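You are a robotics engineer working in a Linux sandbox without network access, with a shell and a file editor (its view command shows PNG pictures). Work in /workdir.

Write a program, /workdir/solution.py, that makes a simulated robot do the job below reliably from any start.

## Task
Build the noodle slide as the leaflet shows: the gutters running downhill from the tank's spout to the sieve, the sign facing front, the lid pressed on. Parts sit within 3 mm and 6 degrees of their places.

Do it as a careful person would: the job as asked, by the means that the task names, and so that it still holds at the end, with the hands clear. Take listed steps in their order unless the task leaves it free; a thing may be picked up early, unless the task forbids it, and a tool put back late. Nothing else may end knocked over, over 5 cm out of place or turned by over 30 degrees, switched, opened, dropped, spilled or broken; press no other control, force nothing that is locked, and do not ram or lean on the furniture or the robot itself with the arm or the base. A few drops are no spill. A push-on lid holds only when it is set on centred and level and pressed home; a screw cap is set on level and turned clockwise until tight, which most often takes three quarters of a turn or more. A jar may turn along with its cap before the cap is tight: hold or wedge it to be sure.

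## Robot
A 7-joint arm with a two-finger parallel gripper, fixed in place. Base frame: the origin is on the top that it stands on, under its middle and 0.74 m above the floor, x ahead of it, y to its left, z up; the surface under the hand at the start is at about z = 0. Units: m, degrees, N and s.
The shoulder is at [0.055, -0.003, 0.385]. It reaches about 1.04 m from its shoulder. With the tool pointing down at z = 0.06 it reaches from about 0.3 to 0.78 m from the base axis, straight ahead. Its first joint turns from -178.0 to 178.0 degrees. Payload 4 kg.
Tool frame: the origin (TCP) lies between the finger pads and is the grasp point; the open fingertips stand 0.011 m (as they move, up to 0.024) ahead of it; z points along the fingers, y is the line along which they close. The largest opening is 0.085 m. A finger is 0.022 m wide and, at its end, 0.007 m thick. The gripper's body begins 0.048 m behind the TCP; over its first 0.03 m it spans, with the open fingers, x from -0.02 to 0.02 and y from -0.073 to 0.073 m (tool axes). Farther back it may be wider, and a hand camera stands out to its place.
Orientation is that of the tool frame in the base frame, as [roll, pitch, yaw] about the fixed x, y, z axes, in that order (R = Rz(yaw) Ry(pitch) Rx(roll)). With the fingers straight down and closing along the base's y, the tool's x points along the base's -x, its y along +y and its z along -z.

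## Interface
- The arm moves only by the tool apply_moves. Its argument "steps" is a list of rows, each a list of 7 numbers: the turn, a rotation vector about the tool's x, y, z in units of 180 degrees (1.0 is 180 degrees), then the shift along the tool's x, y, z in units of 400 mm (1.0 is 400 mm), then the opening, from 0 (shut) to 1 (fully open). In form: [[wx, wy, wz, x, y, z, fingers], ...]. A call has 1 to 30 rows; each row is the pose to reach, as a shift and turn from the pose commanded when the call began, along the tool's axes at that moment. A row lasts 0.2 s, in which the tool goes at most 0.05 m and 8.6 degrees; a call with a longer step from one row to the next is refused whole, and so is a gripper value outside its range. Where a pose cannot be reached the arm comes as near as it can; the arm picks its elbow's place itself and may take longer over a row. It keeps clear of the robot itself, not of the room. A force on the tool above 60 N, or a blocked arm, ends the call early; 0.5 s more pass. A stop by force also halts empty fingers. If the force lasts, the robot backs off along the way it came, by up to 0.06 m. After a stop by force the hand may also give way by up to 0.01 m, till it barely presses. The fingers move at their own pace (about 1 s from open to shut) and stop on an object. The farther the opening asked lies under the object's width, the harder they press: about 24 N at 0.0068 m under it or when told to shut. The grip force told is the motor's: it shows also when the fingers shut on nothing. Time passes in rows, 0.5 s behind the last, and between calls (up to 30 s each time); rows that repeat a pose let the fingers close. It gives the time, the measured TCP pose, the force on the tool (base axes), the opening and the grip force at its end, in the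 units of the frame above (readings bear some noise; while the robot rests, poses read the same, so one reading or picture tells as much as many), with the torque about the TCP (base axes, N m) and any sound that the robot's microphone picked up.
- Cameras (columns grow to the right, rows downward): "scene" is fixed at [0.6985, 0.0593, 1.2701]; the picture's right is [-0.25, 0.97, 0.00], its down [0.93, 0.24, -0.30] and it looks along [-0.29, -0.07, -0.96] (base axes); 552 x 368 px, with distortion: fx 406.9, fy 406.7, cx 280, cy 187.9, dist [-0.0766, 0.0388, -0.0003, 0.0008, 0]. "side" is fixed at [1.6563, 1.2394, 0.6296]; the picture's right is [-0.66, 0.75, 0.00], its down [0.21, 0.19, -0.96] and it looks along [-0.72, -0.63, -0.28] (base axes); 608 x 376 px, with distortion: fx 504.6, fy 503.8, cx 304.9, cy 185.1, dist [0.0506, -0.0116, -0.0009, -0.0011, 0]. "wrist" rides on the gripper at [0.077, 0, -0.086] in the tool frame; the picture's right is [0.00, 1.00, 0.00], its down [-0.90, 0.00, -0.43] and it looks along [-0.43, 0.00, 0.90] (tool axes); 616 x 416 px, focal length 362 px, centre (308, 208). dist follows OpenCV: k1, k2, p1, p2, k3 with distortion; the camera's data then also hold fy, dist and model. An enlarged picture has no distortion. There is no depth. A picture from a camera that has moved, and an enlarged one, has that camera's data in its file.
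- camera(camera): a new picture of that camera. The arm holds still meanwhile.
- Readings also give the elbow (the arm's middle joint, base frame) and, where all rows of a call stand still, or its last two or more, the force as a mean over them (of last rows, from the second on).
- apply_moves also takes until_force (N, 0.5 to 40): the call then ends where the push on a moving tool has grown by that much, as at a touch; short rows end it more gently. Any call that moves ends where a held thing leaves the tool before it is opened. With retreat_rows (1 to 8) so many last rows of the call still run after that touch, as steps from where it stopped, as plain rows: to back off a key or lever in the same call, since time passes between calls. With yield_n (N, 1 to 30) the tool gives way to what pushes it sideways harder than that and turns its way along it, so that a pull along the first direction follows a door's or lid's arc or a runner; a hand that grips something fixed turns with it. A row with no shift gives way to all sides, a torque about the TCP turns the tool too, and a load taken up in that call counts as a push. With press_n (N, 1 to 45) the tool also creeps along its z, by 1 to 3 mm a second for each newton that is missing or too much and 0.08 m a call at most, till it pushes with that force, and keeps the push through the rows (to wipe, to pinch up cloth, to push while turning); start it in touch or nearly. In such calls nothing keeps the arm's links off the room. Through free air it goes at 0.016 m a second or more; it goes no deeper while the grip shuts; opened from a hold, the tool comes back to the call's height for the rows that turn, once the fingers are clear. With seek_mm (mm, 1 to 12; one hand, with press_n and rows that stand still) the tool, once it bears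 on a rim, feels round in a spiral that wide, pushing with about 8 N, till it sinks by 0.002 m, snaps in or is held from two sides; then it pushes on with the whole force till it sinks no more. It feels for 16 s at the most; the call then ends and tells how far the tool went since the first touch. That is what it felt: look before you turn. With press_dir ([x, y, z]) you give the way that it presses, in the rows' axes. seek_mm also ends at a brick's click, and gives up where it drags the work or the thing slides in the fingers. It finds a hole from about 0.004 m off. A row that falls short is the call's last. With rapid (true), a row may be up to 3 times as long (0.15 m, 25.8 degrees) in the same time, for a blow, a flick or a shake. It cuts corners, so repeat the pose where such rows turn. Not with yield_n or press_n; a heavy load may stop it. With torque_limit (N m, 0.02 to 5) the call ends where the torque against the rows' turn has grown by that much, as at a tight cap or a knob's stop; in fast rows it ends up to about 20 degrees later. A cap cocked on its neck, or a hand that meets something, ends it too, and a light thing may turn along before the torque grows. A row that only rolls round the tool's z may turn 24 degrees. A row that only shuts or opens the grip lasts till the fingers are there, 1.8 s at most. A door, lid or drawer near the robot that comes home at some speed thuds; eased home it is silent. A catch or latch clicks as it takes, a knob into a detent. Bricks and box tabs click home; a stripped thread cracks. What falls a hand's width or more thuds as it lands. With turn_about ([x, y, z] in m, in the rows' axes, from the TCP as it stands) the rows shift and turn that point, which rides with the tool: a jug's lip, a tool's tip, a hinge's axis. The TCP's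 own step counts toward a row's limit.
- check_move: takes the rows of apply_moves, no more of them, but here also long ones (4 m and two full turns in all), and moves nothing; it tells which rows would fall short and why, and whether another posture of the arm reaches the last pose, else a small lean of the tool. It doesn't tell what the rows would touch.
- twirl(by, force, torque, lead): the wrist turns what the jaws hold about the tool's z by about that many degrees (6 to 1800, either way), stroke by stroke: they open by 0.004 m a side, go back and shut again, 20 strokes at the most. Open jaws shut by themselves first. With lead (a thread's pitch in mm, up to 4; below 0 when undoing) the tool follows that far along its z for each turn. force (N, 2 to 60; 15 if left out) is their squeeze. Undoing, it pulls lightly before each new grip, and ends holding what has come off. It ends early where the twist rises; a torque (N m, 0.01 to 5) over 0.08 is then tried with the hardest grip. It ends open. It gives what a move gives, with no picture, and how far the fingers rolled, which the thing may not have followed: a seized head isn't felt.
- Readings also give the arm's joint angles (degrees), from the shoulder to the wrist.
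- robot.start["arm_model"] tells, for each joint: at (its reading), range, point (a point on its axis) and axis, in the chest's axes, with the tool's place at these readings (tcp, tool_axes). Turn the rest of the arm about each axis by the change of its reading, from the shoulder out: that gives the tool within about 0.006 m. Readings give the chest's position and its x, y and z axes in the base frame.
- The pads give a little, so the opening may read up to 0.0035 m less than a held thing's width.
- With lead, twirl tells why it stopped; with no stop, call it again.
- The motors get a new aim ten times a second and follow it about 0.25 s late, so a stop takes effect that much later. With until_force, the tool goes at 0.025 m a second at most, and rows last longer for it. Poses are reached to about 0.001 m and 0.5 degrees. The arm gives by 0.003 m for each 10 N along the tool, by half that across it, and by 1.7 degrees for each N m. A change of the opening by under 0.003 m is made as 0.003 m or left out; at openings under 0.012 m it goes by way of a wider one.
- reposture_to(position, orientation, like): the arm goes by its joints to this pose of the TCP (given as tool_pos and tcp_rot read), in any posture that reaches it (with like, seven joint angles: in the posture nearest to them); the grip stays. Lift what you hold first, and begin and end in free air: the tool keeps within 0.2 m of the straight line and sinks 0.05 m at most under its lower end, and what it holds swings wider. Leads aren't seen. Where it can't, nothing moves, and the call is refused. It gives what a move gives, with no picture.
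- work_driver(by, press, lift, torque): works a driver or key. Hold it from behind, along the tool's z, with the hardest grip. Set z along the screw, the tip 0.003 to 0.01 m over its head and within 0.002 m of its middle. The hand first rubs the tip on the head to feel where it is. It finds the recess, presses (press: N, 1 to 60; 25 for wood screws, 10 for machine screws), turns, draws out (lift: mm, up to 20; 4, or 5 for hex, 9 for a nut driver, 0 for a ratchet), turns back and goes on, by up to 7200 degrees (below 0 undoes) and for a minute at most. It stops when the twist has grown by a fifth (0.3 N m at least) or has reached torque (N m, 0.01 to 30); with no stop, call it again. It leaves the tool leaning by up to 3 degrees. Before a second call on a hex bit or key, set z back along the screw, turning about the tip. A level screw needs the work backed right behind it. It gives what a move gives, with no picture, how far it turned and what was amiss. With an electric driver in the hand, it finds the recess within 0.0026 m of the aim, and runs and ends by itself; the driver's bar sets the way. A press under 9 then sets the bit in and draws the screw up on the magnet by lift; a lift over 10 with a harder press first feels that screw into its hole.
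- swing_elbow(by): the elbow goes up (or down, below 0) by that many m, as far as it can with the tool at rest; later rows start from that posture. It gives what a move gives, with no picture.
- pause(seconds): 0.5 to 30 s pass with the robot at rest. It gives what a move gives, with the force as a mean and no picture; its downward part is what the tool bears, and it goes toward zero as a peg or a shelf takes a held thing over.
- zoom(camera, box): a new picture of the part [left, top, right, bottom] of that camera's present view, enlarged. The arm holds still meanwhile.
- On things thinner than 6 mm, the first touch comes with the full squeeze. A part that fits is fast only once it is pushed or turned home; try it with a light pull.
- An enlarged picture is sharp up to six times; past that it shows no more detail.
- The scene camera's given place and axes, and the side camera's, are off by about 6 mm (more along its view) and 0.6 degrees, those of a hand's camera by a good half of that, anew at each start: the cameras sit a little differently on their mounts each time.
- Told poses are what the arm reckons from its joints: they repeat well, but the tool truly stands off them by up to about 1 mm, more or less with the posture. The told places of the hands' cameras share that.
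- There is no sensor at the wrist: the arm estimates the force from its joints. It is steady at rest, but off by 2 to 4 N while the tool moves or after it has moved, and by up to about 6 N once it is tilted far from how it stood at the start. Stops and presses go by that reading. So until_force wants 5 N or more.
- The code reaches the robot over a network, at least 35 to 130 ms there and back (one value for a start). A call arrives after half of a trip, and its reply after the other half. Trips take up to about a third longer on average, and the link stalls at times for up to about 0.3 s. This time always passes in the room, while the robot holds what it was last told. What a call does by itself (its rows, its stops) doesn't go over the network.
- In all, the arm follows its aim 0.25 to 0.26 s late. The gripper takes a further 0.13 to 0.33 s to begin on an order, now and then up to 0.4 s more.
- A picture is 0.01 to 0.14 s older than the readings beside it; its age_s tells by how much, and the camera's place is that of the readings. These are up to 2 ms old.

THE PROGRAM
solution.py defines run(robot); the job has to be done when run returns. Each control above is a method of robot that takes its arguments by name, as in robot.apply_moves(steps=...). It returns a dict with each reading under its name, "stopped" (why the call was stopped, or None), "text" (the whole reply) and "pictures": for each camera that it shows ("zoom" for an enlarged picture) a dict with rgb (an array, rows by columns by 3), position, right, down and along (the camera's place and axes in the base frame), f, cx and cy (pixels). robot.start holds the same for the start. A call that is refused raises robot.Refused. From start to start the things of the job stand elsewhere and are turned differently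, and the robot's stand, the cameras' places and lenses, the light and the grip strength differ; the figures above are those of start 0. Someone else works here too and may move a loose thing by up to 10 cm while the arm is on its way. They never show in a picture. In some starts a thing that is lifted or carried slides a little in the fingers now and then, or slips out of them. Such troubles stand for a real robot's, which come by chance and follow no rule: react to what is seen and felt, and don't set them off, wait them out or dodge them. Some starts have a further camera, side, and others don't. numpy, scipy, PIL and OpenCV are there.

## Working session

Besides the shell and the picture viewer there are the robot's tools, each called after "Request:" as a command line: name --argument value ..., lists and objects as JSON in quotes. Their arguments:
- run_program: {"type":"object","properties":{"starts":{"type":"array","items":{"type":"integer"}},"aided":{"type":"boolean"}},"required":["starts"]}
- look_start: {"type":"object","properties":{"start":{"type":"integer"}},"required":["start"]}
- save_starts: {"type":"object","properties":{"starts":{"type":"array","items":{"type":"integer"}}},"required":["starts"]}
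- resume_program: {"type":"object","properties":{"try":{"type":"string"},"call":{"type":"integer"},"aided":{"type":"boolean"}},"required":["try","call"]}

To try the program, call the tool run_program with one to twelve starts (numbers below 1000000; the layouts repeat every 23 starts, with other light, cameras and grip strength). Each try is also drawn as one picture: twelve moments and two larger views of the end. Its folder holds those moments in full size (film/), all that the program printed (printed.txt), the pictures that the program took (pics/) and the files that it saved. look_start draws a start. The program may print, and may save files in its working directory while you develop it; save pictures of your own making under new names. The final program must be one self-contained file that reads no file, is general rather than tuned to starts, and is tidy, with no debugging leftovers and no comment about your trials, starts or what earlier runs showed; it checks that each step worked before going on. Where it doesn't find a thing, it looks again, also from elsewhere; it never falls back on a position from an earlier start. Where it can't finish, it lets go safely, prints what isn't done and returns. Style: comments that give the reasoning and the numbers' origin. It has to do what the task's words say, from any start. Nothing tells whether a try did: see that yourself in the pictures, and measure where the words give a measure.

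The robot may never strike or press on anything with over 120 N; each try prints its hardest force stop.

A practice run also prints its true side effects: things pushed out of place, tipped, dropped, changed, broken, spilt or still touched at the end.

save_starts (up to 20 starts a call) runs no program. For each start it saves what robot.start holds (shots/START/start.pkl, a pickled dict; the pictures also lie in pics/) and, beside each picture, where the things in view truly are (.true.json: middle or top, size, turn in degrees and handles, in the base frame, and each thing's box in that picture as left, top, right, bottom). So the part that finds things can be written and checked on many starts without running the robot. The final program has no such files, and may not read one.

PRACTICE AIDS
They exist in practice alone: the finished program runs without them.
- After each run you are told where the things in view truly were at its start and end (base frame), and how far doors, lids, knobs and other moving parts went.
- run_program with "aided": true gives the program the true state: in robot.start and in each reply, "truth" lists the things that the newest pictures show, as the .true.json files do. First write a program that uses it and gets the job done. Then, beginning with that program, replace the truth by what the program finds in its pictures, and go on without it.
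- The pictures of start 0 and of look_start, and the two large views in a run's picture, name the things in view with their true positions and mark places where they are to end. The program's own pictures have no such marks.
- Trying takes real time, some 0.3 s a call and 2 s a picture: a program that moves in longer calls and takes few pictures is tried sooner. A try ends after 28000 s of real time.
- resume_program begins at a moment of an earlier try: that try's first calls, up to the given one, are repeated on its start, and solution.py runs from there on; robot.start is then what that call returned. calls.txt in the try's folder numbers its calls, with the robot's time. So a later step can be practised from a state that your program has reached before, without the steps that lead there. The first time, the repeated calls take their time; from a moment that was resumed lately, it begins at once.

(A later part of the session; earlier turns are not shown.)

```bash
cd /workdir && cut -c1-220 src/e_colours.py | head -80; cat src/f_sight.py src/g_search.py
```

```text
# -------------------------------------------------------------------- colours

# Each colour is a mixture of Gaussians, fitted to labelled pictures. A row holds the share in
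# per cent, then the means and the spreads of warmth, greenness and brightness (see `tones`),
# in hundredths and relative to the table top.
COLOURS = {
    TABLE: [(91, 0, 0, -13, 4, 1, 23), (8, 4, 1, -66, 7, 2, 30), (1, 17, 3, -124, 8, 2, 25)],
    WOOD: [(68, 73, 10, 25, 6, 2, 13), (25, 63, 9, 37, 8, 2, 11), (7, 78, 10, -41, 12, 3, 38)],
    CREAM: [(55, 65, 14, 16, 5, 2, 17), (28, 55, 11, 35, 6, 2, 16), (18, 76, 17, -4, 6, 2, 20)],
    GREEN: [(39, 88, 47, -13, 8, 4, 21), (39, 80, 37, -46, 13, 6, 40), (21, 61, 28, -36, 11, 5, 19)],
    BROWN: [(44, 67, -2, -55, 11, 3, 22), (40, 89, 3, -69, 9, 3, 21), (16, 111, 8, -98, 11, 4, 27)],
    WHITE: [(86, 25, 2, -7, 6, 1, 50), (14, 9, 0, -40, 7, 1, 26)],
    BLUE: [(66, -39, -8, -86, 20, 3, 26), (34, -55, -13, -49, 25, 2, 17)],
    WEAVE: [(81, 95, 13, -23, 8, 3, 27), (19, 115, 17, -64, 10, 3, 29)],
    HOLE: [(68, 90, 11, -70, 12, 3, 32), (32, 121, 19, -114, 15, 5, 33)],
    PAPER: [(59, 36, 3, 25, 5, 1, 17), (41, 47, 6, -24, 39, 6, 27)],
    PRINT: [(64, 21, 0, 32, 11, 3, 20), (36, -34, -9, -42, 36, 3, 35)],
}
TONE_LOW, TONE_STEP, TONE_BINS = np.array([-1.6, -0.5, -2.6]), np.array([0.035, 0.02, 0.12]), (110, 70, 32)


def tones(rgb):
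    """In logarithms, exposure and colour cast only add a constant to these three."""
    red, green, blue = np.moveaxis(np.log(rgb.astype(np.float32) + 4), -1, 0)
    return np.stack([red - blue, green - (red + blue) / 2, green], -1)


@functools.cache
def evidence_table():
    """For each bin of tones, the logarithm of each colour's probability."""
    centres = TONE_LOW + (np.indices(TONE_BINS).reshape(3, -1).T + 0.5) * TONE_STEP
    density = np.zeros((len(centres), UNKNOWN + 1), np.float32)
    for colour, rows in COLOURS.items():
        for share, *numbers in np.array(rows) / 100:
            mean, spread = numbers[:3], numbers[3:]
            density[:, colour] += share / np.prod(spread) * np.exp(-0.5 * (((centres - mean) / spread) ** 2).sum(1))
    density[:, UNKNOWN] = 1.0  # tones that fit nothing speak for no colour
    table = np.log(density / density.sum(1, keepdims=True) + 0.004)
    table[:, UNKNOWN] = -1.5
    return table


# ---------------------------------------------------------------------- sight

class View:
    """A picture of the hand camera, with the hand as it stood in it.

    `mount` is the camera's error on its mount; all views share the one array.
    """

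    def __init__(self, picture, hand, mount):
        axes = np.stack([picture[name] for name in ("right", "down", "along")], 1)
        self.told = pose(picture["position"], Rotation.from_matrix(axes).as_matrix())
        self.mount, self.hand = mount, hand
        self.focal, self.centre = picture["f"], np.array([picture["cx"], picture["cy"]])
        self.size = np.array(picture["rgb"].shape[1::-1])
        smooth = cv2.GaussianBlur(picture["rgb"].astype(np.float32), (0, 0), 0.7)
        self.image, self.tones, self.bins = np.sqrt(smooth) * 16, tones(smooth), None

    @property
    def camera(self):
        return self.told @ self.mount

    def balance(self, table_tone):
        index = ((self.tones - table_tone - TONE_LOW) / TONE_STEP).astype(int)
        self.bins = np.ravel_multi_index(np.moveaxis(index, -1, 0), TONE_BINS, mode="clip")
        return self

    def evidence(self, pixels, colours):
        column, row = np.moveaxis(np.clip(pixels, 0, self.size - 1).astype(int), -1, 0)
        return evidence_table()[self.bins[row, column], colours]

    def project(self, points):
        local = apply(inverse(self.camera), points)
        return local[..., :2] / np.maximum(local[..., 2:], 0.005) * self.focal + self.centre

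    def shows(self, pixels, margin=3):
        return ((pixels > margin) & (pixels < self.size - margin)).all(-1)

    def grid(self, step):
        return np.stack(np.meshgrid(*(np.arange(step / 2, size, step) for size in self.size)), -1)

    def render(self, things, pixels):
        """Depth, colour and index of the thing that each pixel should show."""
        rays = np.c_[(pixels.reshape(-1, 2) - self.centre) / self.focal, np.ones(pixels.size // 2)]
        found = cast([*things, self.hand], self.camera, rays)
        return [values.reshape(pixels.shape[:-1]) for values in found]


def cast(things, camera, rays):
    depth, colour, owner = np.full(len(rays), np.inf), np.full(len(rays), UNKNOWN), np.full(len(rays), -1)
    for index, thing in enumerate(things):
        shape, frame = thing.shape, inverse(camera) @ thing.pose
        vertices = apply(frame, shape.vertices)
        near = np.arange(len(rays))
        if vertices[:, 2].min() > 0.005:
            flat = vertices[:, :2] / vertices[:, 2:]
            near = near[((rays[:, :2] > flat.min(0)) & (rays[:, :2] < flat.max(0))).all(1)]
        if not len(near):
            continue
        quads, normals = vertices[shape.faces], shape.normals @ frame[:3, :3].T
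        offsets = (normals * quads[:, 0]).sum(1)
        front = np.nonzero(offsets < 0)[0]
        # A ray passes through a face if it lies on the inner side of all four of its edges.
        fences = np.cross(quads[front], np.roll(quads[front], -1, 1)).astype(np.float32)
        inside = np.ones((len(near), len(front)), bool)
        for fence in fences.transpose(1, 2, 0):
            inside &= rays[near].astype(np.float32) @ fence <= 0
        ray, face = np.nonzero(inside)
        ray, face = near[ray], front[face]
        distance = offsets[face] / np.minimum((rays[ray] * normals[face]).sum(1), -1e-9)
        np.minimum.at(depth, ray, distance)
        first = distance == depth[ray]
        colour[ray[first]], owner[ray[first]] = shape.colours[face[first]], index
    return depth, colour, owner


def outline(view, thing, scene, spacing):
    """Points on the thing's visible edges, their pixels, and the directions across the edges there."""
    shape, eye = thing.shape, view.camera[:3, 3]
    vertices = apply(thing.pose, shape.vertices)
    facing = (shape.normals @ thing.pose[:3, :3].T * (vertices[shape.faces[:, 0]] - eye)).sum(1) < 0
    left, right = facing[shape.edges[:, 2]], facing[shape.edges[:, 3]]
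    starts, ends = vertices[shape.edges[(left != right) | (left & shape.marked), :2].T]
    sights = (starts + ends) / 2 - eye
    lengths = np.linalg.norm(np.cross(ends - starts, sights), axis=1) / (sights ** 2).sum(1) * view.focal
    passed = np.r_[0, np.cumsum(lengths)]
    marks = np.arange(spacing / 2, passed[-1], spacing)
    edge = np.searchsorted(passed, marks) - 1
    along = (ends - starts)[edge]
    points = starts[edge] + along * ((marks - passed[edge]) / lengths[edge])[:, None]
    pixels, depth = view.project(points), apply(inverse(view.camera), points)[:, 2]
    keep = view.shows(pixels) & (depth > 0.02)
    keep[keep] = view.render(scene, pixels[keep])[0] > depth[keep] - 0.7 * MM
    tangent = unit(view.project(points + unit(along) * 0.1 * MM) - pixels)
    return points[keep], pixels[keep], (tangent[:, ::-1] * [1, -1])[keep]


def match_edges(view, thing, scene, reach):
    """Looks for the thing's edges up to `reach` (m) from where they should be.

    Returns the edge points, how their pixels move across the edge for a move of the point,
    how far off the edge was found (pixels), the weight of that find and the search width.
    """
    pixel_size = max(np.linalg.norm(thing.middle - view.camera[:3, 3]), 0.1) / view.focal
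    spacing = np.clip(thing.shape.radius / pixel_size / 25, 2.5, 7)
    points, pixels, across = outline(view, thing, scene, spacing)
    width = int(np.clip(reach / pixel_size, 2, 30)) + 1
    steps, sides = np.arange(-width, width + 1), np.array([-5, -3, -1.5, 1.5, 3, 5])
    _, colours, owners = view.render(scene, pixels[:, None] + across[:, None] * sides[:, None])
    # Creases within one colour are easily mistaken, so they count only in the final narrow search.
    keep = (owners != len(scene)).all(1) & ((colours[:, 1] != colours[:, 4]) | (reach < 2 * MM)
                                           | (colours[:, 2] != colours[:, 3]))
    points, pixels, across, colours = points[keep], pixels[keep], across[keep], colours[keep]
    if not len(points):
        return None

    def across_edge(offsets):
        return pixels[:, None] + across[:, None] * offsets[:, None]

    line_ = (across_edge(np.arange(-width - 1, width + 2)) - 0.5).astype(np.float32)
    tangent = (across[:, None, ::-1] * [1, -1]).astype(np.float32)
    profile = sum(cv2.remap(view.image, line_ + tangent * off, None, cv2.INTER_LINEAR,
                            borderMode=cv2.BORDER_REPLICATE) for off in (-1.5, 0, 1.5)) / 3
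    slope = np.linalg.norm(profile[:, 2:] - profile[:, :-2], axis=2) / 2
    likeness = np.mean([view.evidence(across_edge(steps + side), colours[:, [k]])
                        for k, side in enumerate(sides)], 0)
    peak = (slope[:, 1:-1] >= slope[:, :-2]) & (slope[:, 1:-1] >= slope[:, 2:])
    merit = likeness + np.log(np.minimum(slope, 20) + 1) - (steps / width) ** 2
    row, best = np.arange(len(points)), np.where(peak, merit[:, 1:-1], -np.inf).argmax(1) + 1
    before, at, after = slope[row, best - 1], slope[row, best], slope[row, best + 1]
    offsets = steps[best] + np.clip(0.5 * (before - after) / np.minimum(before - 2 * at + after, -1e-6), -1, 1)
    weights = peak.any(1) * np.clip((at - 1.5) / 5, 0, 1) * np.clip((likeness[row, best] + 4) / 2, 0, 1)
    local = apply(inverse(view.camera), points)
    motion = np.c_[across, -(across * local[:, :2]).sum(1) / local[:, 2]] * view.focal / local[:, 2:]
    return points, motion @ view.camera[:3, :3].T, offsets, weights, np.full(len(points), width)


# How far a pose may be off: shifts along x, y, z in mm, then turns about them in degrees.
RESTING, KNOWN_MOUNT = (20, 20, 0.2, 0.1, 0.1, 20), (1e-3,) * 6


def fit(things, views, scene, spread=RESTING, reaches=(8, 5, 3, 1.8, 1.2), axes=np.eye(3), mount=KNOWN_MOUNT):
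    """Moves the things as one body, and the camera's mount, till the edges lie on those in the views."""
    spreads = np.r_[spread, mount] * np.tile(np.repeat([MM, np.radians(1)], 3), 2)
    total = np.zeros(12)
    for reach in reaches:
        rows, found, pivot = [], [], pose(things[0].middle, axes)
        for thing, view in itertools.product(things, views):
            match = match_edges(view, thing, scene, reach * MM)
            if match:
                points, motion, *result = match
                of_body, of_camera = motion @ axes, -motion @ view.camera[:3, :3]
                rows.append(np.c_[of_body, np.cross(apply(inverse(pivot), points), of_body),
                                  of_camera, np.cross(apply(inverse(view.camera), points), of_camera)])
                found.append(result)
        if not rows:
            return
        rows, step = np.concatenate(rows) * spreads, np.zeros(12)
        offsets, weights, widths = np.concatenate(found, 1)
        for scale in (1.0, 0.5, 0.3, 0.2, 0.2):  # ever less trust in edges that disagree with the rest
            trust = weights / (1 + ((offsets - rows @ step) / (scale * widths)) ** 2)
            step = np.linalg.solve(rows.T * trust @ rows + np.eye(12), rows.T @ (trust * offsets) - total)
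        total += step
        for thing in things:
            thing.pose = pivot @ nudge((step * spreads)[:6]) @ inverse(pivot) @ thing.pose
        views[0].mount[:] = views[0].mount @ nudge((step * spreads)[6:])


# ------------------------------------------------------------- finding things

CELL = 0.005
WORK_AREA = np.array([[-0.25, -0.85], [0.8, 0.85]])  # corners of all that the arm can reach


def table_tone(views):
    """The table top's tone: it is the bluest thing that fills much of the pictures."""
    seen = np.concatenate([view.tones[:view.size[1] * 3 // 5:4, ::4].reshape(-1, 3) for view in views])
    warmth = np.percentile(seen[:, 0], 10)
    return np.median(seen[np.abs(seen[:, 0] - warmth) < 0.1], 0)


def from_above(view, image, area, height):
    """A coarse map of the picture, laid out on the level plane at `height`; x runs down the rows."""
    scale = image.shape[1] / view.size[0]
    lens = np.array([[view.focal, 0, view.centre[0]], [0, view.focal, view.centre[1]], [0, 0, 1]])
    lens = np.array([[scale, 0, -0.5], [0, scale, -0.5], [0, 0, 1]]) @ lens
    plane = np.array([[0, CELL, area[0, 0]], [CELL, 0, area[0, 1]], [0, 0, height], [0, 0, 1]])
    size = np.ceil((area[1] - area[0]) / CELL).astype(int)
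    warp = lens @ inverse(view.camera)[:3] @ plane
    result = cv2.warpPerspective(image.astype(np.float32), warp, size[::-1].tolist(),
                                 flags=cv2.INTER_LINEAR | cv2.WARP_INVERSE_MAP)
    ahead = np.arange(size[0])[:, None] * warp[2, 1] + np.arange(size[1]) * warp[2, 0] + warp[2, 2] > 0
    return result * ahead


def find_table(views):
    """The table's corners: the bounds of the largest patch of its colour."""
    votes = sum(from_above(view, view.evidence(view.grid(2), TABLE) > -0.7, WORK_AREA, 0) for view in views)
    patch = cv2.morphologyEx((votes > 0.5).astype(np.uint8), cv2.MORPH_OPEN, np.ones((7, 7)))
    _, _, boxes, _ = cv2.connectedComponentsWithStats(cv2.morphologyEx(patch, cv2.MORPH_CLOSE, np.ones((9, 9))))
    y, x, width, length, _ = max(boxes[1:], key=lambda box: box[4])
    return WORK_AREA[0] + np.array([[x, y], [x + length, y + width]]) * CELL


def rests(shape, fallen=False):
    """The ways in which a thing can stand or lie on a level top."""
    ways = [np.eye(4)]
    if shape is SIGN:  # it also lies on a face, propped up by its collar, or on an edge
        ways += [turn("x", 92.5), turn("x", -92.5), turn("y", 90), turn("y", -90)]
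    return [shift(z=-apply(way, shape.vertices)[:, 2].min()) @ way for way in ways]


def surface_dots(shape, rest):
    """About 150 points that show from above, each with its colour and its weight."""
    thing, dots = Thing(shape, rest), []
    rays = np.c_[np.mgrid[-40:41, -40:41].reshape(2, -1).T / 40 * shape.radius / 3, np.ones(81 ** 2)]
    for bearing in range(45, 360, 90):
        camera = pose(thing.middle) @ turn("z", bearing) @ turn("x", 158) @ shift(z=-3)
        depth, colour, owner = cast([thing], camera, rays)
        dots.append(np.c_[apply(camera, rays[owner == 0] * depth[owner == 0, None]), colour[owner == 0]])
    dots = np.random.default_rng(0).permutation(np.concatenate(dots))[:150]
    dots = np.c_[dots, np.ones(len(dots))]
    if shape is LEAFLET:  # the wall has its colour too, so it is known by where the paper ends
        rim = [(0.012, y, 0) for y in np.linspace(-0.2, 0.2, 40)]
        rim += [(-0.55 * z, y, z) for z in np.linspace(0, 0.15, 15) for y in (-0.222, 0.222)]
        dots = np.r_[dots, [(*point, PAPER, -1) for point in rim]]
    return dots


def candidates(shape, ways, views, scene, area, count):
    """The poses in which the shape best explains what the scene so far leaves unexplained."""
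    margin = int(2.1 * shape.radius / CELL) + 1
    padded = area + np.array([[-margin], [margin]]) * CELL
    size = np.ceil((padded[1] - padded[0]) / CELL).astype(int) - 2 * margin
    pictures = []
    for view in views:
        pixels = view.grid(4)
        depth, expected, owner = view.render(scene, pixels)
        slope = np.dstack([(pixels - view.centre) / view.focal, np.ones(depth.shape)]) @ view.camera[2, :3]
        front = np.where(owner == len(scene), 9, view.camera[2, 3] + slope * np.minimum(depth, 9))
        own = {colour: view.evidence(pixels, colour) for colour in set(shape.colours)}
        # Seen from another side, a dot may show another of the shape's colours.
        any_own, known = np.max(list(own.values()), 0) - 1.5, view.evidence(pixels, expected)
        pictures.append((view, front, {c: np.maximum(own[c], any_own) - known for c in own}))

    @functools.cache
    def layer(level, colour):
        total, seen = 0, 0
        for view, front, gains in pictures:
            open_ = front < level * CELL + 0.015
            total += from_above(view, gains[colour] * open_, padded, level * CELL)
            seen += from_above(view, open_, padded, level * CELL)
        return total / (seen + 0.5)

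    found = []
    for way in ways:
        dots = surface_dots(shape, way)
        dots[:, :2] -= apply(way, shape.centre)[:2]
        upright = abs(way[2, 2]) > 0.999
        span = 360 if not upright else 360 / shape.turns if shape.turns else 1
        steps = int(np.ceil(span / 360 * np.linalg.norm(dots[:, :2], axis=1).max() * 2 * np.pi / 0.012))
        for yaw in np.arange(steps) * span / steps:
            score = np.zeros(size, np.float32)
            cells = np.round(np.c_[apply(turn("z", yaw), dots[:, :3]) / CELL + [margin, margin, 0], dots[:, 3:]])
            for x, y, level, colour, weight in cells.astype(int).tolist():
                score += weight * layer(level, colour)[x:x + size[0], y:y + size[1]]
            for _ in range(2):
                x, y = np.unravel_index(score.argmax(), size)
                place = area[0] + np.array([x, y]) * CELL
                frame = shift(*place) @ turn("z", yaw) @ shift(*-apply(way, shape.centre)[:2]) @ way
                found.append((score[x, y] / len(dots), frame))
                score[max(x - 5, 0):x + 6, max(y - 5, 0):y + 6] = -np.inf
    result = []
    for score, frame in sorted(found, key=lambda entry: -entry[0]):
        if len(result) < count and score > 0.3 and all(
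                distance > 0.02 or angle > 40 for distance, angle in (apart(frame, other) for _, other in result)):
            result.append((score, frame))
    return result


def agreement(thing, views, scene):
    """The share of the thing's edges that the views bear out, and how many edge points they show."""
    matches = [match for view in views if (match := match_edges(view, thing, scene, 2 * MM))]
    if not matches:
        return 0.0, 0
    offsets, weights, widths = np.concatenate([match[2:] for match in matches], 1)
    return (weights * np.exp(-(offsets / (0.45 * widths)) ** 2)).mean(), len(offsets)
```

```bash
cd /workdir && cat src/h_arm.py src/i_bench.py
```

```text
# ------------------------------------------------------------------------ arm

class Trouble(Exception):
    """A step didn't go as planned."""


class Arm:
    def __init__(self, robot):
        self.robot, self.opening = robot, 85
        self.load = None  # the thing in the fingers, posed in the tool frame
        self.spin = robot.start["joint angles"][6]
        self.note(robot.start)

    def note(self, reply):
        axes = Rotation.from_euler("xyz", reply["tcp_rot"], degrees=True).as_matrix()
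        self.tool = pose(reply["tool_pos"], axes)
        self.spin = polar(self.tool, self.spin)[5]
        self.gap, self.stopped = reply["finger_gap"] / MM, reply["stopped"]

    @property
    def hand(self):
        gap = int(np.clip(round(self.gap), 0, 85))
        return hand_shape(gap, gap)

    def rows(self, poses, **options):
        """One call through these poses. Each is taken from where the tool is, which undoes any sag."""
        steps = np.array([twist(inverse(self.tool) @ frame) for frame in poses])
        steps = np.c_[steps[:, 3:] / np.pi, steps[:, :3] / 0.4, np.full(len(steps), self.opening / 85)]
        self.note(self.robot.apply_moves(steps=steps.round(6).tolist(), **options))
        if self.stopped and "until_force" not in options:
            raise Trouble(self.stopped)

    def follow(self, poses, pace=0.035, **options):
        """Runs along the poses at up to `pace` a row, easing in and out of each call."""
        poses = [self.tool, *poses]
        effort = np.cumsum([0] + [max(distance / pace, angle / 6.5, 1e-6)
                                  for distance, angle in map(apart, poses, poses[1:])])
        bounds = np.linspace(0, effort[-1], 2 + int(effort[-1] / 24))
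        for begin, end in zip(bounds, bounds[1:]):
            speeds = np.r_[0.3, 0.7, np.ones(max(int(np.ceil(end - begin)) - 2, 0)), 0.7, 0.3]
            marks = np.interp(begin + (end - begin) * np.cumsum(speeds) / speeds.sum(), effort, range(len(poses)))
            index = np.minimum(marks.astype(int), len(poses) - 2)
            self.rows([poses[at] @ nudge(twist(inverse(poses[at]) @ poses[at + 1]) * share)
                       for at, share in zip(index, marks - index)], **options)
            if self.stopped:
                return

    def go(self, target, pace=0.02):
        """Straight to the target, and again if the tool ends up beside it."""
        for _ in range(4):
            distance, angle = apart(self.tool, target)
            if distance < 0.3 * MM and angle < 0.15:
                return
            self.follow(line(self.tool, target), pace)
        if distance > 2 * MM or angle > 1:
            raise Trouble("the arm doesn't get there")

    def feel(self, target, force, pace):
        """Straight towards the target till the tool meets `force`; tells whether it did."""
        self.follow(line(self.tool, target), pace, until_force=force)
        return bool(self.stopped)

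    def travel(self, target, things):
        legs = route(self.tool, target, self.spin, self.hand, self.load, Obstacles(things))
        if legs is None:
            raise Trouble("no clear way")
        for leg in legs:
            if len(leg) > 1:
                self.follow(leg)
                if apart(self.tool, leg[-1])[0] > 0.02:
                    raise Trouble("the arm doesn't get there")
        self.go(target)

    def set_fingers(self, opening):
        if opening != self.opening:
            self.opening = opening
            self.rows([self.tool] * 3)


# --------------------------------------------------- what is where on the table

# Tool poses, as for unpolar, whose pictures together cover the table from right to left.
SURVEY = [(-48, 0.37, 0.51, -7, -19, -22), (-35, 0.37, 0.5, 2, -8, 15), (0, 0.2, 0.51, 0, -20, 0),
          (27, 0.36, 0.44, -4, 3, 48), (50, 0.38, 0.52, -5, -14, -20), (82, 0.38, 0.52, -3, -15, -12)]
# Large and plain things first: what they explain can't then be mistaken for a small thing.
PARTS = [POLES[6], POLES[5], POLES[4], POLES[3], *[GUTTER] * 5, TUB, SIEVE, TANK, POLES[2], POLES[1],
         SIGN, CUP, CUP, LID]
MOUNT_ERROR = (3, 3, 6, 0.4, 0.4, 0.4)  # as stated for the hand camera
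IN_HAND = (6, 1.5, 6, 2, 6, 4)  # along the tool's axes: the pads fix little but y and the roll


def lookalikes(shape):
    """Turns about its own axis that are easily confused with no turn."""
    if shape is TANK:
        return range(0, 360, 20)
    return (0, 30, 60) if shape.turns == 4 else (0, 180) if shape.turns else (0,)


def merit(thing, views, scene):
    """How well a pose fits, by its edges and a little by the colours inside them."""
    colours = []
    for view in views:
        corners = view.project(apply(thing.pose, thing.shape.vertices))
        low, high = np.clip([corners.min(0), corners.max(0)], 0, view.size)
        pixels = low + (high - low) * (np.mgrid[:30, :30].reshape(2, -1).T + 0.5) / 30
        _, colour, owner = view.render(scene, pixels)
        colours.append(view.evidence(pixels, colour)[(owner == scene.index(thing)) & view.shows(pixels)])
    colours = np.concatenate(colours)
    return agreement(thing, views, scene)[0] + 0.1 * (colours.mean() if len(colours) else -5)


class Bench:
    def __init__(self, robot):
        self.robot, self.arm, self.mount = robot, Arm(robot), np.eye(4)
        self.camera_in_tool = inverse(self.arm.tool) @ View(robot.start["pictures"]["wrist"], None, None).told
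        self.things, self.tone, self.area = [Thing(STAND)], np.zeros(3), WORK_AREA
        self.board = self.rack = None

    def without(self, thing):
        return [other for other in self.things if other is not thing]

    def look(self):
        view = View(self.robot.camera(camera="wrist")["pictures"]["wrist"], None, self.mount)
        self.arm.tool = view.told @ inverse(self.camera_in_tool)
        view.hand = Thing(self.arm.hand, self.arm.tool)
        return view.balance(self.tone)

    def sweep(self):
        """Pictures of the whole table from high up, starting at the nearer end."""
        arm, views = self.arm, []
        for numbers in SURVEY[::1 if arm.tool[1, 3] < 0 else -1]:
            arm.travel(unpolar(*numbers), self.things)
            views.append(self.look())
        return views

    def view_of(self, point, distance, spin=0):
        """Moves the camera to see `point` from that far, with about that spin of the hand."""
        tools = np.array([pose(point) @ turn("z", heading) @ turn("x", 180) @ turn("y", pitch)
                          @ shift(*-apply(self.camera_in_tool, distance * UP))
                          for heading in range(0, 360, 15) for pitch in (0, -15, 15, -30, 30)])
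        obstacles = Obstacles(self.things)
        costs = strain(tools) + np.abs(polar(tools)[:, 5] - spin) / 30
        for index in np.argsort(costs)[:np.isfinite(costs).sum()]:
            if obstacles.gaps(tools[index], self.arm.hand).min() > 0.025:
                self.arm.travel(tools[index], self.things)
                return self.look()
        raise Trouble("no place to look from")

    def holes(self, shape):
        """The poses in which a pole or the sign stands in the rack."""
        spots = [RACK_SIGN_HOLE] if shape is SIGN else RACK_HOLES if shape.turns == 4 else []
        return [self.rack.pose @ at_mm(*spot, RACK_TOP - TENON) for spot in spots]

    def find(self, shape, views, area, spread=RESTING, reaches=(6, 4, 2.5)):
        """Adds the thing of this shape that the views show best, if they show one."""
        options = []
        for score, frame in candidates(shape, rests(shape), views, self.things, area, 4):
            for hole in self.holes(shape) if frame[2, 2] > 0.99 else []:
                if np.linalg.norm((hole - frame)[:2, 3]) < 0.015:
                    frame = min((hole @ turn("z", yaw) for yaw in range(0, 360, 90)), key=lambda f: apart(f, frame)[1])
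            thing = Thing(shape, frame)
            fit([thing], views, self.things + [thing], spread, reaches)
            options.append((merit(thing, views, self.things + [thing]), score, thing))
        quality, _, thing = max(options, key=lambda option: option[0] + 0.1 * option[1], default=(0, 0, None))
        if quality < 0.15:
            return None
        self.things.append(thing)
        return thing

    def refine(self, thing, views, spread=RESTING, reaches=(6, 4, 2.5, 1.5, 1), turns=(0,), axes=np.eye(3)):
        """Fits a known thing anew, from the best of some turns about its axis; tells how well."""
        options, start = [], thing.pose
        for angle in turns:
            thing.pose = start @ turn("z", angle)
            fit([thing], views, self.things, spread, reaches, axes)
            options.append((merit(thing, views, self.things), thing.pose))
        quality, thing.pose = max(options, key=lambda option: option[0])
        return quality

    def survey(self):
        arm = self.arm
        arm.go(raised(arm.tool, max(0.45 - arm.tool[2, 3], 0)), 0.035)
        views = self.sweep()
        self.tone = table_tone(views)
        self.area = find_table([view.balance(self.tone) for view in views])
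        (back, right), (front, left) = self.area / MM
        self.things += [
            Thing(Shape("table").block((front - back) / 2, (left - right) / 2, -30, 0, TABLE).finish(),
                  at_mm((front + back) / 2, (left + right) / 2)),
            # The table stands against a wall.
            Thing(Shape("wall").block(100, 2000, -700, 2000, UNKNOWN).finish(), at_mm(back - 115))]
        self.board = self.find_board(views)
        self.find(LEAFLET, views, self.area, reaches=(15, 10, 6, 3))
        self.rack = self.find(RACK, views, self.area)
        missing = [shape for shape in PARTS if not self.find(shape, views, self.area)]
        for thing in self.things[5:]:
            self.refine(thing, views, reaches=(3, 2), turns=lookalikes(thing.shape)[:2] if thing is self.rack else (0,))
        # Close pictures with the hand turned three ways tell the mount's shift from its tilt.
        views += [self.view_of(self.board.middle, 0.2, spin) for spin in (0, -100, 100)]
        fit([self.board], views, self.things, reaches=(6, 4, 2.5, 1.5, 1, 1), mount=MOUNT_ERROR)
        for thing in self.things[4:]:
            self.refine(thing, views, reaches=(4, 2.5, 1.5))
        return missing

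    def find_board(self, views):
        options = []
        for _, frame in candidates(BOARD, rests(BOARD), views, self.things, self.area, 3):
            board, self.mount[:] = Thing(BOARD, frame), np.eye(4)
            fit([board], views, self.things + [board], reaches=(12, 8, 5, 3), mount=MOUNT_ERROR)
            options.append((agreement(board, views, self.things + [board])[0], board, self.mount.copy()))
        _, board, self.mount[:] = max(options, key=lambda option: option[0])
        self.things.append(board)
        return board
```

```bash
cd /workdir && cat src/j_job.py dev/hook.py dev/rep.py dev/lib.py
```

```text
# -------------------------------------------------------------------- the job

class Step:
    """One part's place: in the frame of the part that carries it, and how deep it goes in (mm)."""

    def __init__(self, shape, where, base, frame, depth):
        self.shape, self.where, self.base, self.frame, self.depth = shape, where, base, frame, depth
        self.part = None


def leaflet_steps():
    cups = [Step(CUP, "in its ring", None, at_mm(*ring, BOARD_TOP), 6) for ring in CUP_RINGS]
    tub = Step(TUB, "in its ring", None, at_mm(*TUB_RING, BOARD_TOP), 6)
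    sieve = Step(SIEVE, "in the tub", tub, at_mm(z=14), 22)
    poles = {rings: Step(POLES[rings], "in its hole", None, at_mm(*hole, BOARD_TOP - TENON), TENON)
             for rings, hole in POLE_HOLES.items()}

    def on_pole(shape, rings, downhill):
        frame = shift(z=POLES[rings].height - TENON * MM) @ turn("z", downhill)
        return Step(shape, f"on the {rings}-ring pole", poles[rings], frame, TENON)

    gutters = [on_pole(GUTTER, rings, downhill) for rings, downhill in enumerate((180, 180, -90, 0, 0), 1)]
    tank = on_pole(TANK, 6, 0)
    sign = Step(SIGN, "in its hole", None, at_mm(*SIGN_HOLE, BOARD_TOP - TENON), TENON)
    lid = Step(LID, "pressed on the tank", tank, at_mm(z=73), 7)
    return [*cups, tub, sieve, *poles.values(), *gutters, tank, sign, lid]


def nearest_alike(shape, frame, reference):
    """Of the poses that look like `frame`, the one turned most like `reference`."""
    step = inverse(frame) @ reference
    angle = np.degrees(np.arctan2(step[1, 0] - step[0, 1], step[0, 0] + step[1, 1]))
    return frame @ turn("z", round(angle * shape.turns / 360) * 360 / shape.turns if shape.turns else angle)


class Job(Bench):
    def __init__(self, robot):
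        super().__init__(robot)
        self.steps = leaflet_steps()

    def goal(self, step):
        return (step.base.part if step.base else self.board).pose @ step.frame

    def built(self):
        return [step.part for step in self.steps if step.part]

    def choose(self, step):
        options = []
        for thing in self.things:
            if thing.shape is step.shape and thing not in self.built():
                goals = alike(step.shape, self.goal(step))
                options += [(*plan, thing) for plan in itertools.islice(
                    plans(thing.shape, thing.pose, goals, self.without(thing)), 1)]
        if not options:
            raise Trouble("no grip")
        return min(options, key=lambda option: option[0])[1:]

    def pick(self, thing, grip):
        arm = self.arm
        arm.set_fingers(grip.opening)
        arm.travel(thing.pose @ grip.pose @ shift(z=-HOVER), self.things)
        before = thing.pose
        quality = self.refine(thing, [self.look()], turns=lookalikes(thing.shape))
        thing.pose = nearest_alike(thing.shape, thing.pose, before)
        distance, angle = apart(before, thing.pose)
        if quality < 0.25:
            raise Trouble("it isn't where it was")
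        if distance > 6 * MM or angle > 12:
            return False
        tool = thing.pose @ grip.pose
        arm.go(tool @ shift(z=-HOVER))
        if arm.feel(tool, 8, 0.005):
            raise Trouble("touched something on the way in")
        arm.go(tool)
        self.look()
        arm.set_fingers(0)
        if not grip.width - 5 < arm.gap < grip.width + 3:
            raise Trouble("nothing in the fingers")
        arm.load = Thing(thing.shape, inverse(arm.tool) @ thing.pose)
        arm.go(raised(arm.tool, 0.03), 0.008)
        return True

    def check_load(self, thing):
        """Measures how the part sits in the fingers; returns the picture."""
        view, arm = self.look(), self.arm
        thing.pose = before = arm.tool @ arm.load.pose
        quality = self.refine(thing, [view], IN_HAND, axes=arm.tool[:3, :3])
        if quality < 0.2:
            raise Trouble("it isn't in the fingers as it was")
        thing.pose = nearest_alike(thing.shape, thing.pose, before) if not thing.shape.turns else thing.pose
        arm.load.pose = inverse(arm.tool) @ thing.pose
        return view

    def check_board(self, view):
        """Fits the board with its poles anew; all that is built on it goes along."""
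        before = self.board.pose
        poles = [part for part in self.built() if part.shape.turns == 4]
        fit([self.board, *poles], [view], self.things, (3, 3, 0.5, 0.1, 0.1, 1), (4, 2.5, 1.5, 1))
        for part in self.built():
            if part not in poles:
                part.pose = self.board.pose @ inverse(before) @ part.pose

    def put(self, thing, step, grip, goal):
        arm, above = self.arm, (step.depth + 8) * MM
        self.check_load(thing)
        arm.travel(raised(goal, above + 0.01) @ inverse(arm.load.pose), self.without(thing))
        for _ in range(3):
            for _ in range(4):
                self.check_board(self.check_load(thing))
                goal = nearest_alike(thing.shape, self.goal(step), goal)
                tool = goal @ inverse(arm.load.pose)
                distance, angle = apart(raised(goal, above), thing.pose)
                arm.go(raised(tool, above))
                if distance < 1.5 * MM and angle < 1:
                    break
            arm.feel(raised(tool, -0.006), 7, 0.002)
            if thing.shape is LID:
                arm.feel(raised(tool, -0.02), 35, 0.002)
            if arm.tool[2, 3] - tool[2, 3] < 2.5 * MM:
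                break
            arm.go(raised(tool, above), 0.008)
        else:
            raise Trouble("it doesn't go in")
        arm.set_fingers(min(round(grip.width) + 8, grip.opening))
        arm.load, thing.pose = None, self.goal(step)
        arm.go(arm.tool @ shift(z=-HOVER), 0.012)
        self.refine(thing, [self.look()], (1, 1, 1, 0.5, 0.5, 2), (3, 2, 1.2, 1))
        step.part = thing

    def do(self, step):
        for _ in range(3):
            grip, goal, thing = self.choose(step)
            if self.pick(thing, grip):
                return self.put(thing, step, grip, goal)
        raise Trouble("it keeps moving")


def run(robot):
    job = Job(robot)
    job.survey()
    for step in job.steps:
        job.do(step)


# ===== development harness
import pickle as _pk, time as _tm, traceback as _tb
_LOG=open('log.txt','w'); _STATE=[]; _N=[0]; _JOB=[None]; _TRUTH=[None]
np.set_printoptions(precision=4,suppress=True,linewidth=200)
def log(*a): print(*a,file=_LOG,flush=True)
def _fmt(T):
    t=twist(T); return '['+' '.join(f'{x*1e3:.1f}' for x in t[:3])+' | '+' '.join(f'{x:.1f}' for x in np.degrees(t[3:]))+']'
def _delta(a,b):
    return '['+' '.join(f'{x*1e3:.1f}' for x in (b-a)[:3,3])+' | '+' '.join(f'{x:.1f}' for x in np.degrees(Rotation.from_matrix(b[:3,:3]@a[:3,:3].T).as_rotvec()))+']'
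_TN={'board':'slide board','gutter':'bamboo gutter','tub':'wooden tub','sieve':'noodle sieve','cup':'dipping cup'}
_TN.update({f'{k+1}-ring pole':w+' ring bamboo pole' for k,w in enumerate('one two three four five six'.split())})
def _err(th):
    c=[t for t in _TRUTH[0] or [] if t['name']==_TN.get(th.shape.name)]
    if not c: return ''
    t=min(c,key=lambda t:np.linalg.norm(th.middle-t['centre'])); yaw=np.degrees(np.arctan2(th.pose[1,0],th.pose[0,0]))-t['yaw']; n=th.shape.turns
    return f" TRUE-err {np.round((th.middle-t['centre'])*1e3,1)} yaw {wrap(yaw*n)/n if n else 0:.1f} tilt {t['tilt']}"
class _Proxy:
    def __init__(s,r): s.r=r; s.start=r.start; s.Refused=r.Refused
    def __getattr__(s,name):
        def call(**kw):
            _N[0]+=1; r=getattr(s.r,name)(**kw)
            if r.get('truth'): _TRUTH[0]=r['truth']
            if name=='apply_moves':
                extra=[l for l in r['text'].split('\n') if not l.startswith(('joints allow','chest','mean force','time:','tool_pos','tcp_rot','contact_force','moment','finger_gap','grip_force','joint angles','elbow'))]
                log(f"  #{_N[0]} t={r['time']} n={len(kw['steps'])}",{k:v for k,v in kw.items() if k!='steps'} or '',r['tool_pos'],'F',r['contact_force'],'gap',r['finger_gap'],'q',np.round(r['joint angles']).astype(int),r['stopped'] or '',' '.join(extra)[:300])
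            else: log(f'  #{_N[0]} {name}',r['text'][:400] if name=='check_move' else '')
            return r
        return call
def _wrap(cls,name,after=None,before=None):
    f=getattr(cls,name,None)
    if f is None: return
    def g(self,*a,**k):
        pre=before(self,*a,**k) if before else None
        try: r=f(self,*a,**k)
        except Trouble as e:
            if not getattr(e,'logged',0): log('!! TROUBLE in',name,e); print('trouble',_N[0],name,str(e)[:100]); e.logged=1
            raise
        if after: after(self,r,pre,*a,**k)
        return r
    setattr(cls,name,g)
def _snap(s): return dict(things=[(t.shape.name,t.pose.copy()) for t in s.things],mount=s.mount.copy(),tone=s.tone,area=s.area)
def _looked(s,v,pre):
    if _STATE: _STATE[-1]['after']=pre
    _STATE.append(dict(call=_N[0],told=v.told,tool=s.arm.tool,gap=s.arm.gap,load=s.arm.load and (s.arm.load.shape.name,s.arm.load.pose),before=pre,fits=[]))
_wrap(Bench,'look',_looked,_snap)
def _refined(s,r,pre,th,views,*a,**k):
    log('   refine',th.shape.name,f'q={r:.2f}',_delta(pre,th.pose),_err(th))
    if len(views)==1: _STATE[-1]['fits'].append((th.shape.name,pre,th.pose.copy(),r))
_wrap(Bench,'refine',_refined,lambda s,th,*a,**k:th.pose.copy())
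_wrap(Bench,'find',lambda s,r,pre,sh,*a,**k:log('   find',sh.name,r and _fmt(r.pose)))
_wrap(Bench,'survey',lambda s,r,pre:log('SURVEY mount',_fmt(s.mount),'tone',s.tone,'area',s.area.ravel(),'board',_fmt(s.board.pose),_err(s.board),'cpu',round(_tm.process_time())))
_wrap(Job,'check_board',lambda s,r,pre,v,*a:log('   board',_delta(pre,s.board.pose),'agree %.2f %d'%agreement(s.board,[v],s.things)),lambda s,*a:s.board.pose.copy())
_wrap(Job,'pick',None,lambda s,th,g,*a:log(' PICK',th.shape.name,_fmt(th.pose),'opening',g.opening,'polar',polar(th.pose@g.pose).round(2)))
_wrap(Job,'put',None,lambda s,th,st,g,goal,*a:log(' PUT',th.shape.name,'polar',polar(goal@g.pose).round(2)))
_wrap(Job,'do',None,lambda s,st:log('STEP',st.shape.name,st.where,'cpu',round(_tm.process_time())))
_wrap(Arm,'feel',lambda s,r,pre,t,*a,**k:log('   feel',r,'left',_delta(t,s.tool)))
_wrap(Arm,'go',lambda s,r,pre,t,*a,**k:log('   at',_delta(t,s.tool)) if apart(t,s.tool)[0]>.0003 else None)
_wrap(Arm,'travel')
_wrap(Job,'__init__',lambda s,*a:_JOB.__setitem__(0,s))
_run=run
def run(robot):
    try: _run(_Proxy(robot))
    except Exception as e: log(_tb.format_exc()); print('EXC',_N[0],repr(e)[:150])
    finally:
        if _STATE: _STATE[-1]['after']=_snap(_JOB[0])
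        _pk.dump(_STATE,open('state.pkl','wb')); print('calls',_N[0],'cpu',round(_tm.process_time()))
from vis import *
SH={s.name:s for s in [BOARD,RACK,GUTTER,TANK,LID,SIGN,CUP,TUB,SIEVE,LEAFLET,STAND,*POLES.values()]}
class Run:
    def __init__(s,name):
        s.dir=sorted(glob.glob(f'/workdir/runs/{name}*'))[0]; s.S=pickle.load(open(s.dir+'/state.pkl','rb')); s.files=[f for f in sorted(glob.glob(s.dir+'/pics/*_wrist.png'),key=lambda f:int(f.split('/')[-1].split('_')[0])) if '/000_' not in f]
        s.files=s.files[-len(s.S):]; s.calls=[x['call'] for x in s.S]; s.final=s.S[-1]['after']
    def things(s,snap):
        a=s.final['area']; R=room_shape(*(a.T.ravel()*1000))[:2]
        return R+[Thing(SH[n],p.copy()) for n,p in snap['things'] if n in SH]
    def view(s,call,mount=None):
        i=s.calls.index(call); x=s.S[i]; p=json.load(open(s.files[i][:-3]+'json')); p={k:np.array(v) if isinstance(v,list) else v for k,v in p.items()}; p['rgb']=cv2.imread(s.files[i])[:,:,::-1]
        g=int(np.clip(round(x['gap']),0,85)); v=View(p,Thing(hand_shape(g,g),x['tool']),s.final['mount'].copy() if mount is None else mount).balance(s.final['tone']); v.rgb=p['rgb']; v.told=x['told']; v.state=x
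        return v
    def show(s,call,which='after',scale=1):
        v=s.view(call); W=s.things(v.state[which]); 
        if v.state['load'] and which=='before':
            t=min((t for t in W if t.shape.name==v.state['load'][0]),key=lambda t:0); 
        im=draw(v,W[3:],W,scale); cv2.putText(im,str(call),(5,18),0,.6,(0,255,255),1); return im
def fitted(r,call,scale=1):
    v=r.view(call); W=r.things(v.state['before']); shown=[]
    for name,pre,post,q in v.state['fits']:
        t=min((t for t in W if t.shape.name==name),key=lambda t:np.linalg.norm(t.pose[:3,3]-pre[:3,3])); t.pose=post; shown.append(t)
    im=draw(v,W[3:],W,scale); cv2.putText(im,f'{call} '+' '.join(f'{f[3]:.2f}' for f in v.state['fits']),(5,18),0,.6,(0,255,255),1); return im
if __name__=='__main__':
    r=Run(sys.argv[2]); calls=[int(a) for a in sys.argv[3:]]
    if not calls: print(r.calls); sys.exit()
    montage([fitted(r,min(r.calls,key=lambda c:abs(c-k))) for k in calls],f'/workdir/view/{sys.argv[1]}.png',2 if len(calls) in (2,4) else 3,1.25 if len(calls) in (1,2,4) else .85)
"""Loads the source sections into one namespace for offline work."""
import glob,sys
sys.path.insert(0,'/workdir/dev')
def source(upto='z'):
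    return ''.join(open(f).read() for f in sorted(glob.glob('/workdir/src/*.py')) if f.split('/')[-1][0]<=upto)
open('/workdir/dev/_all.py','w').write(source())
from _all import *
import pickle,json,time
np.set_printoptions(precision=4,suppress=True,linewidth=170)
```

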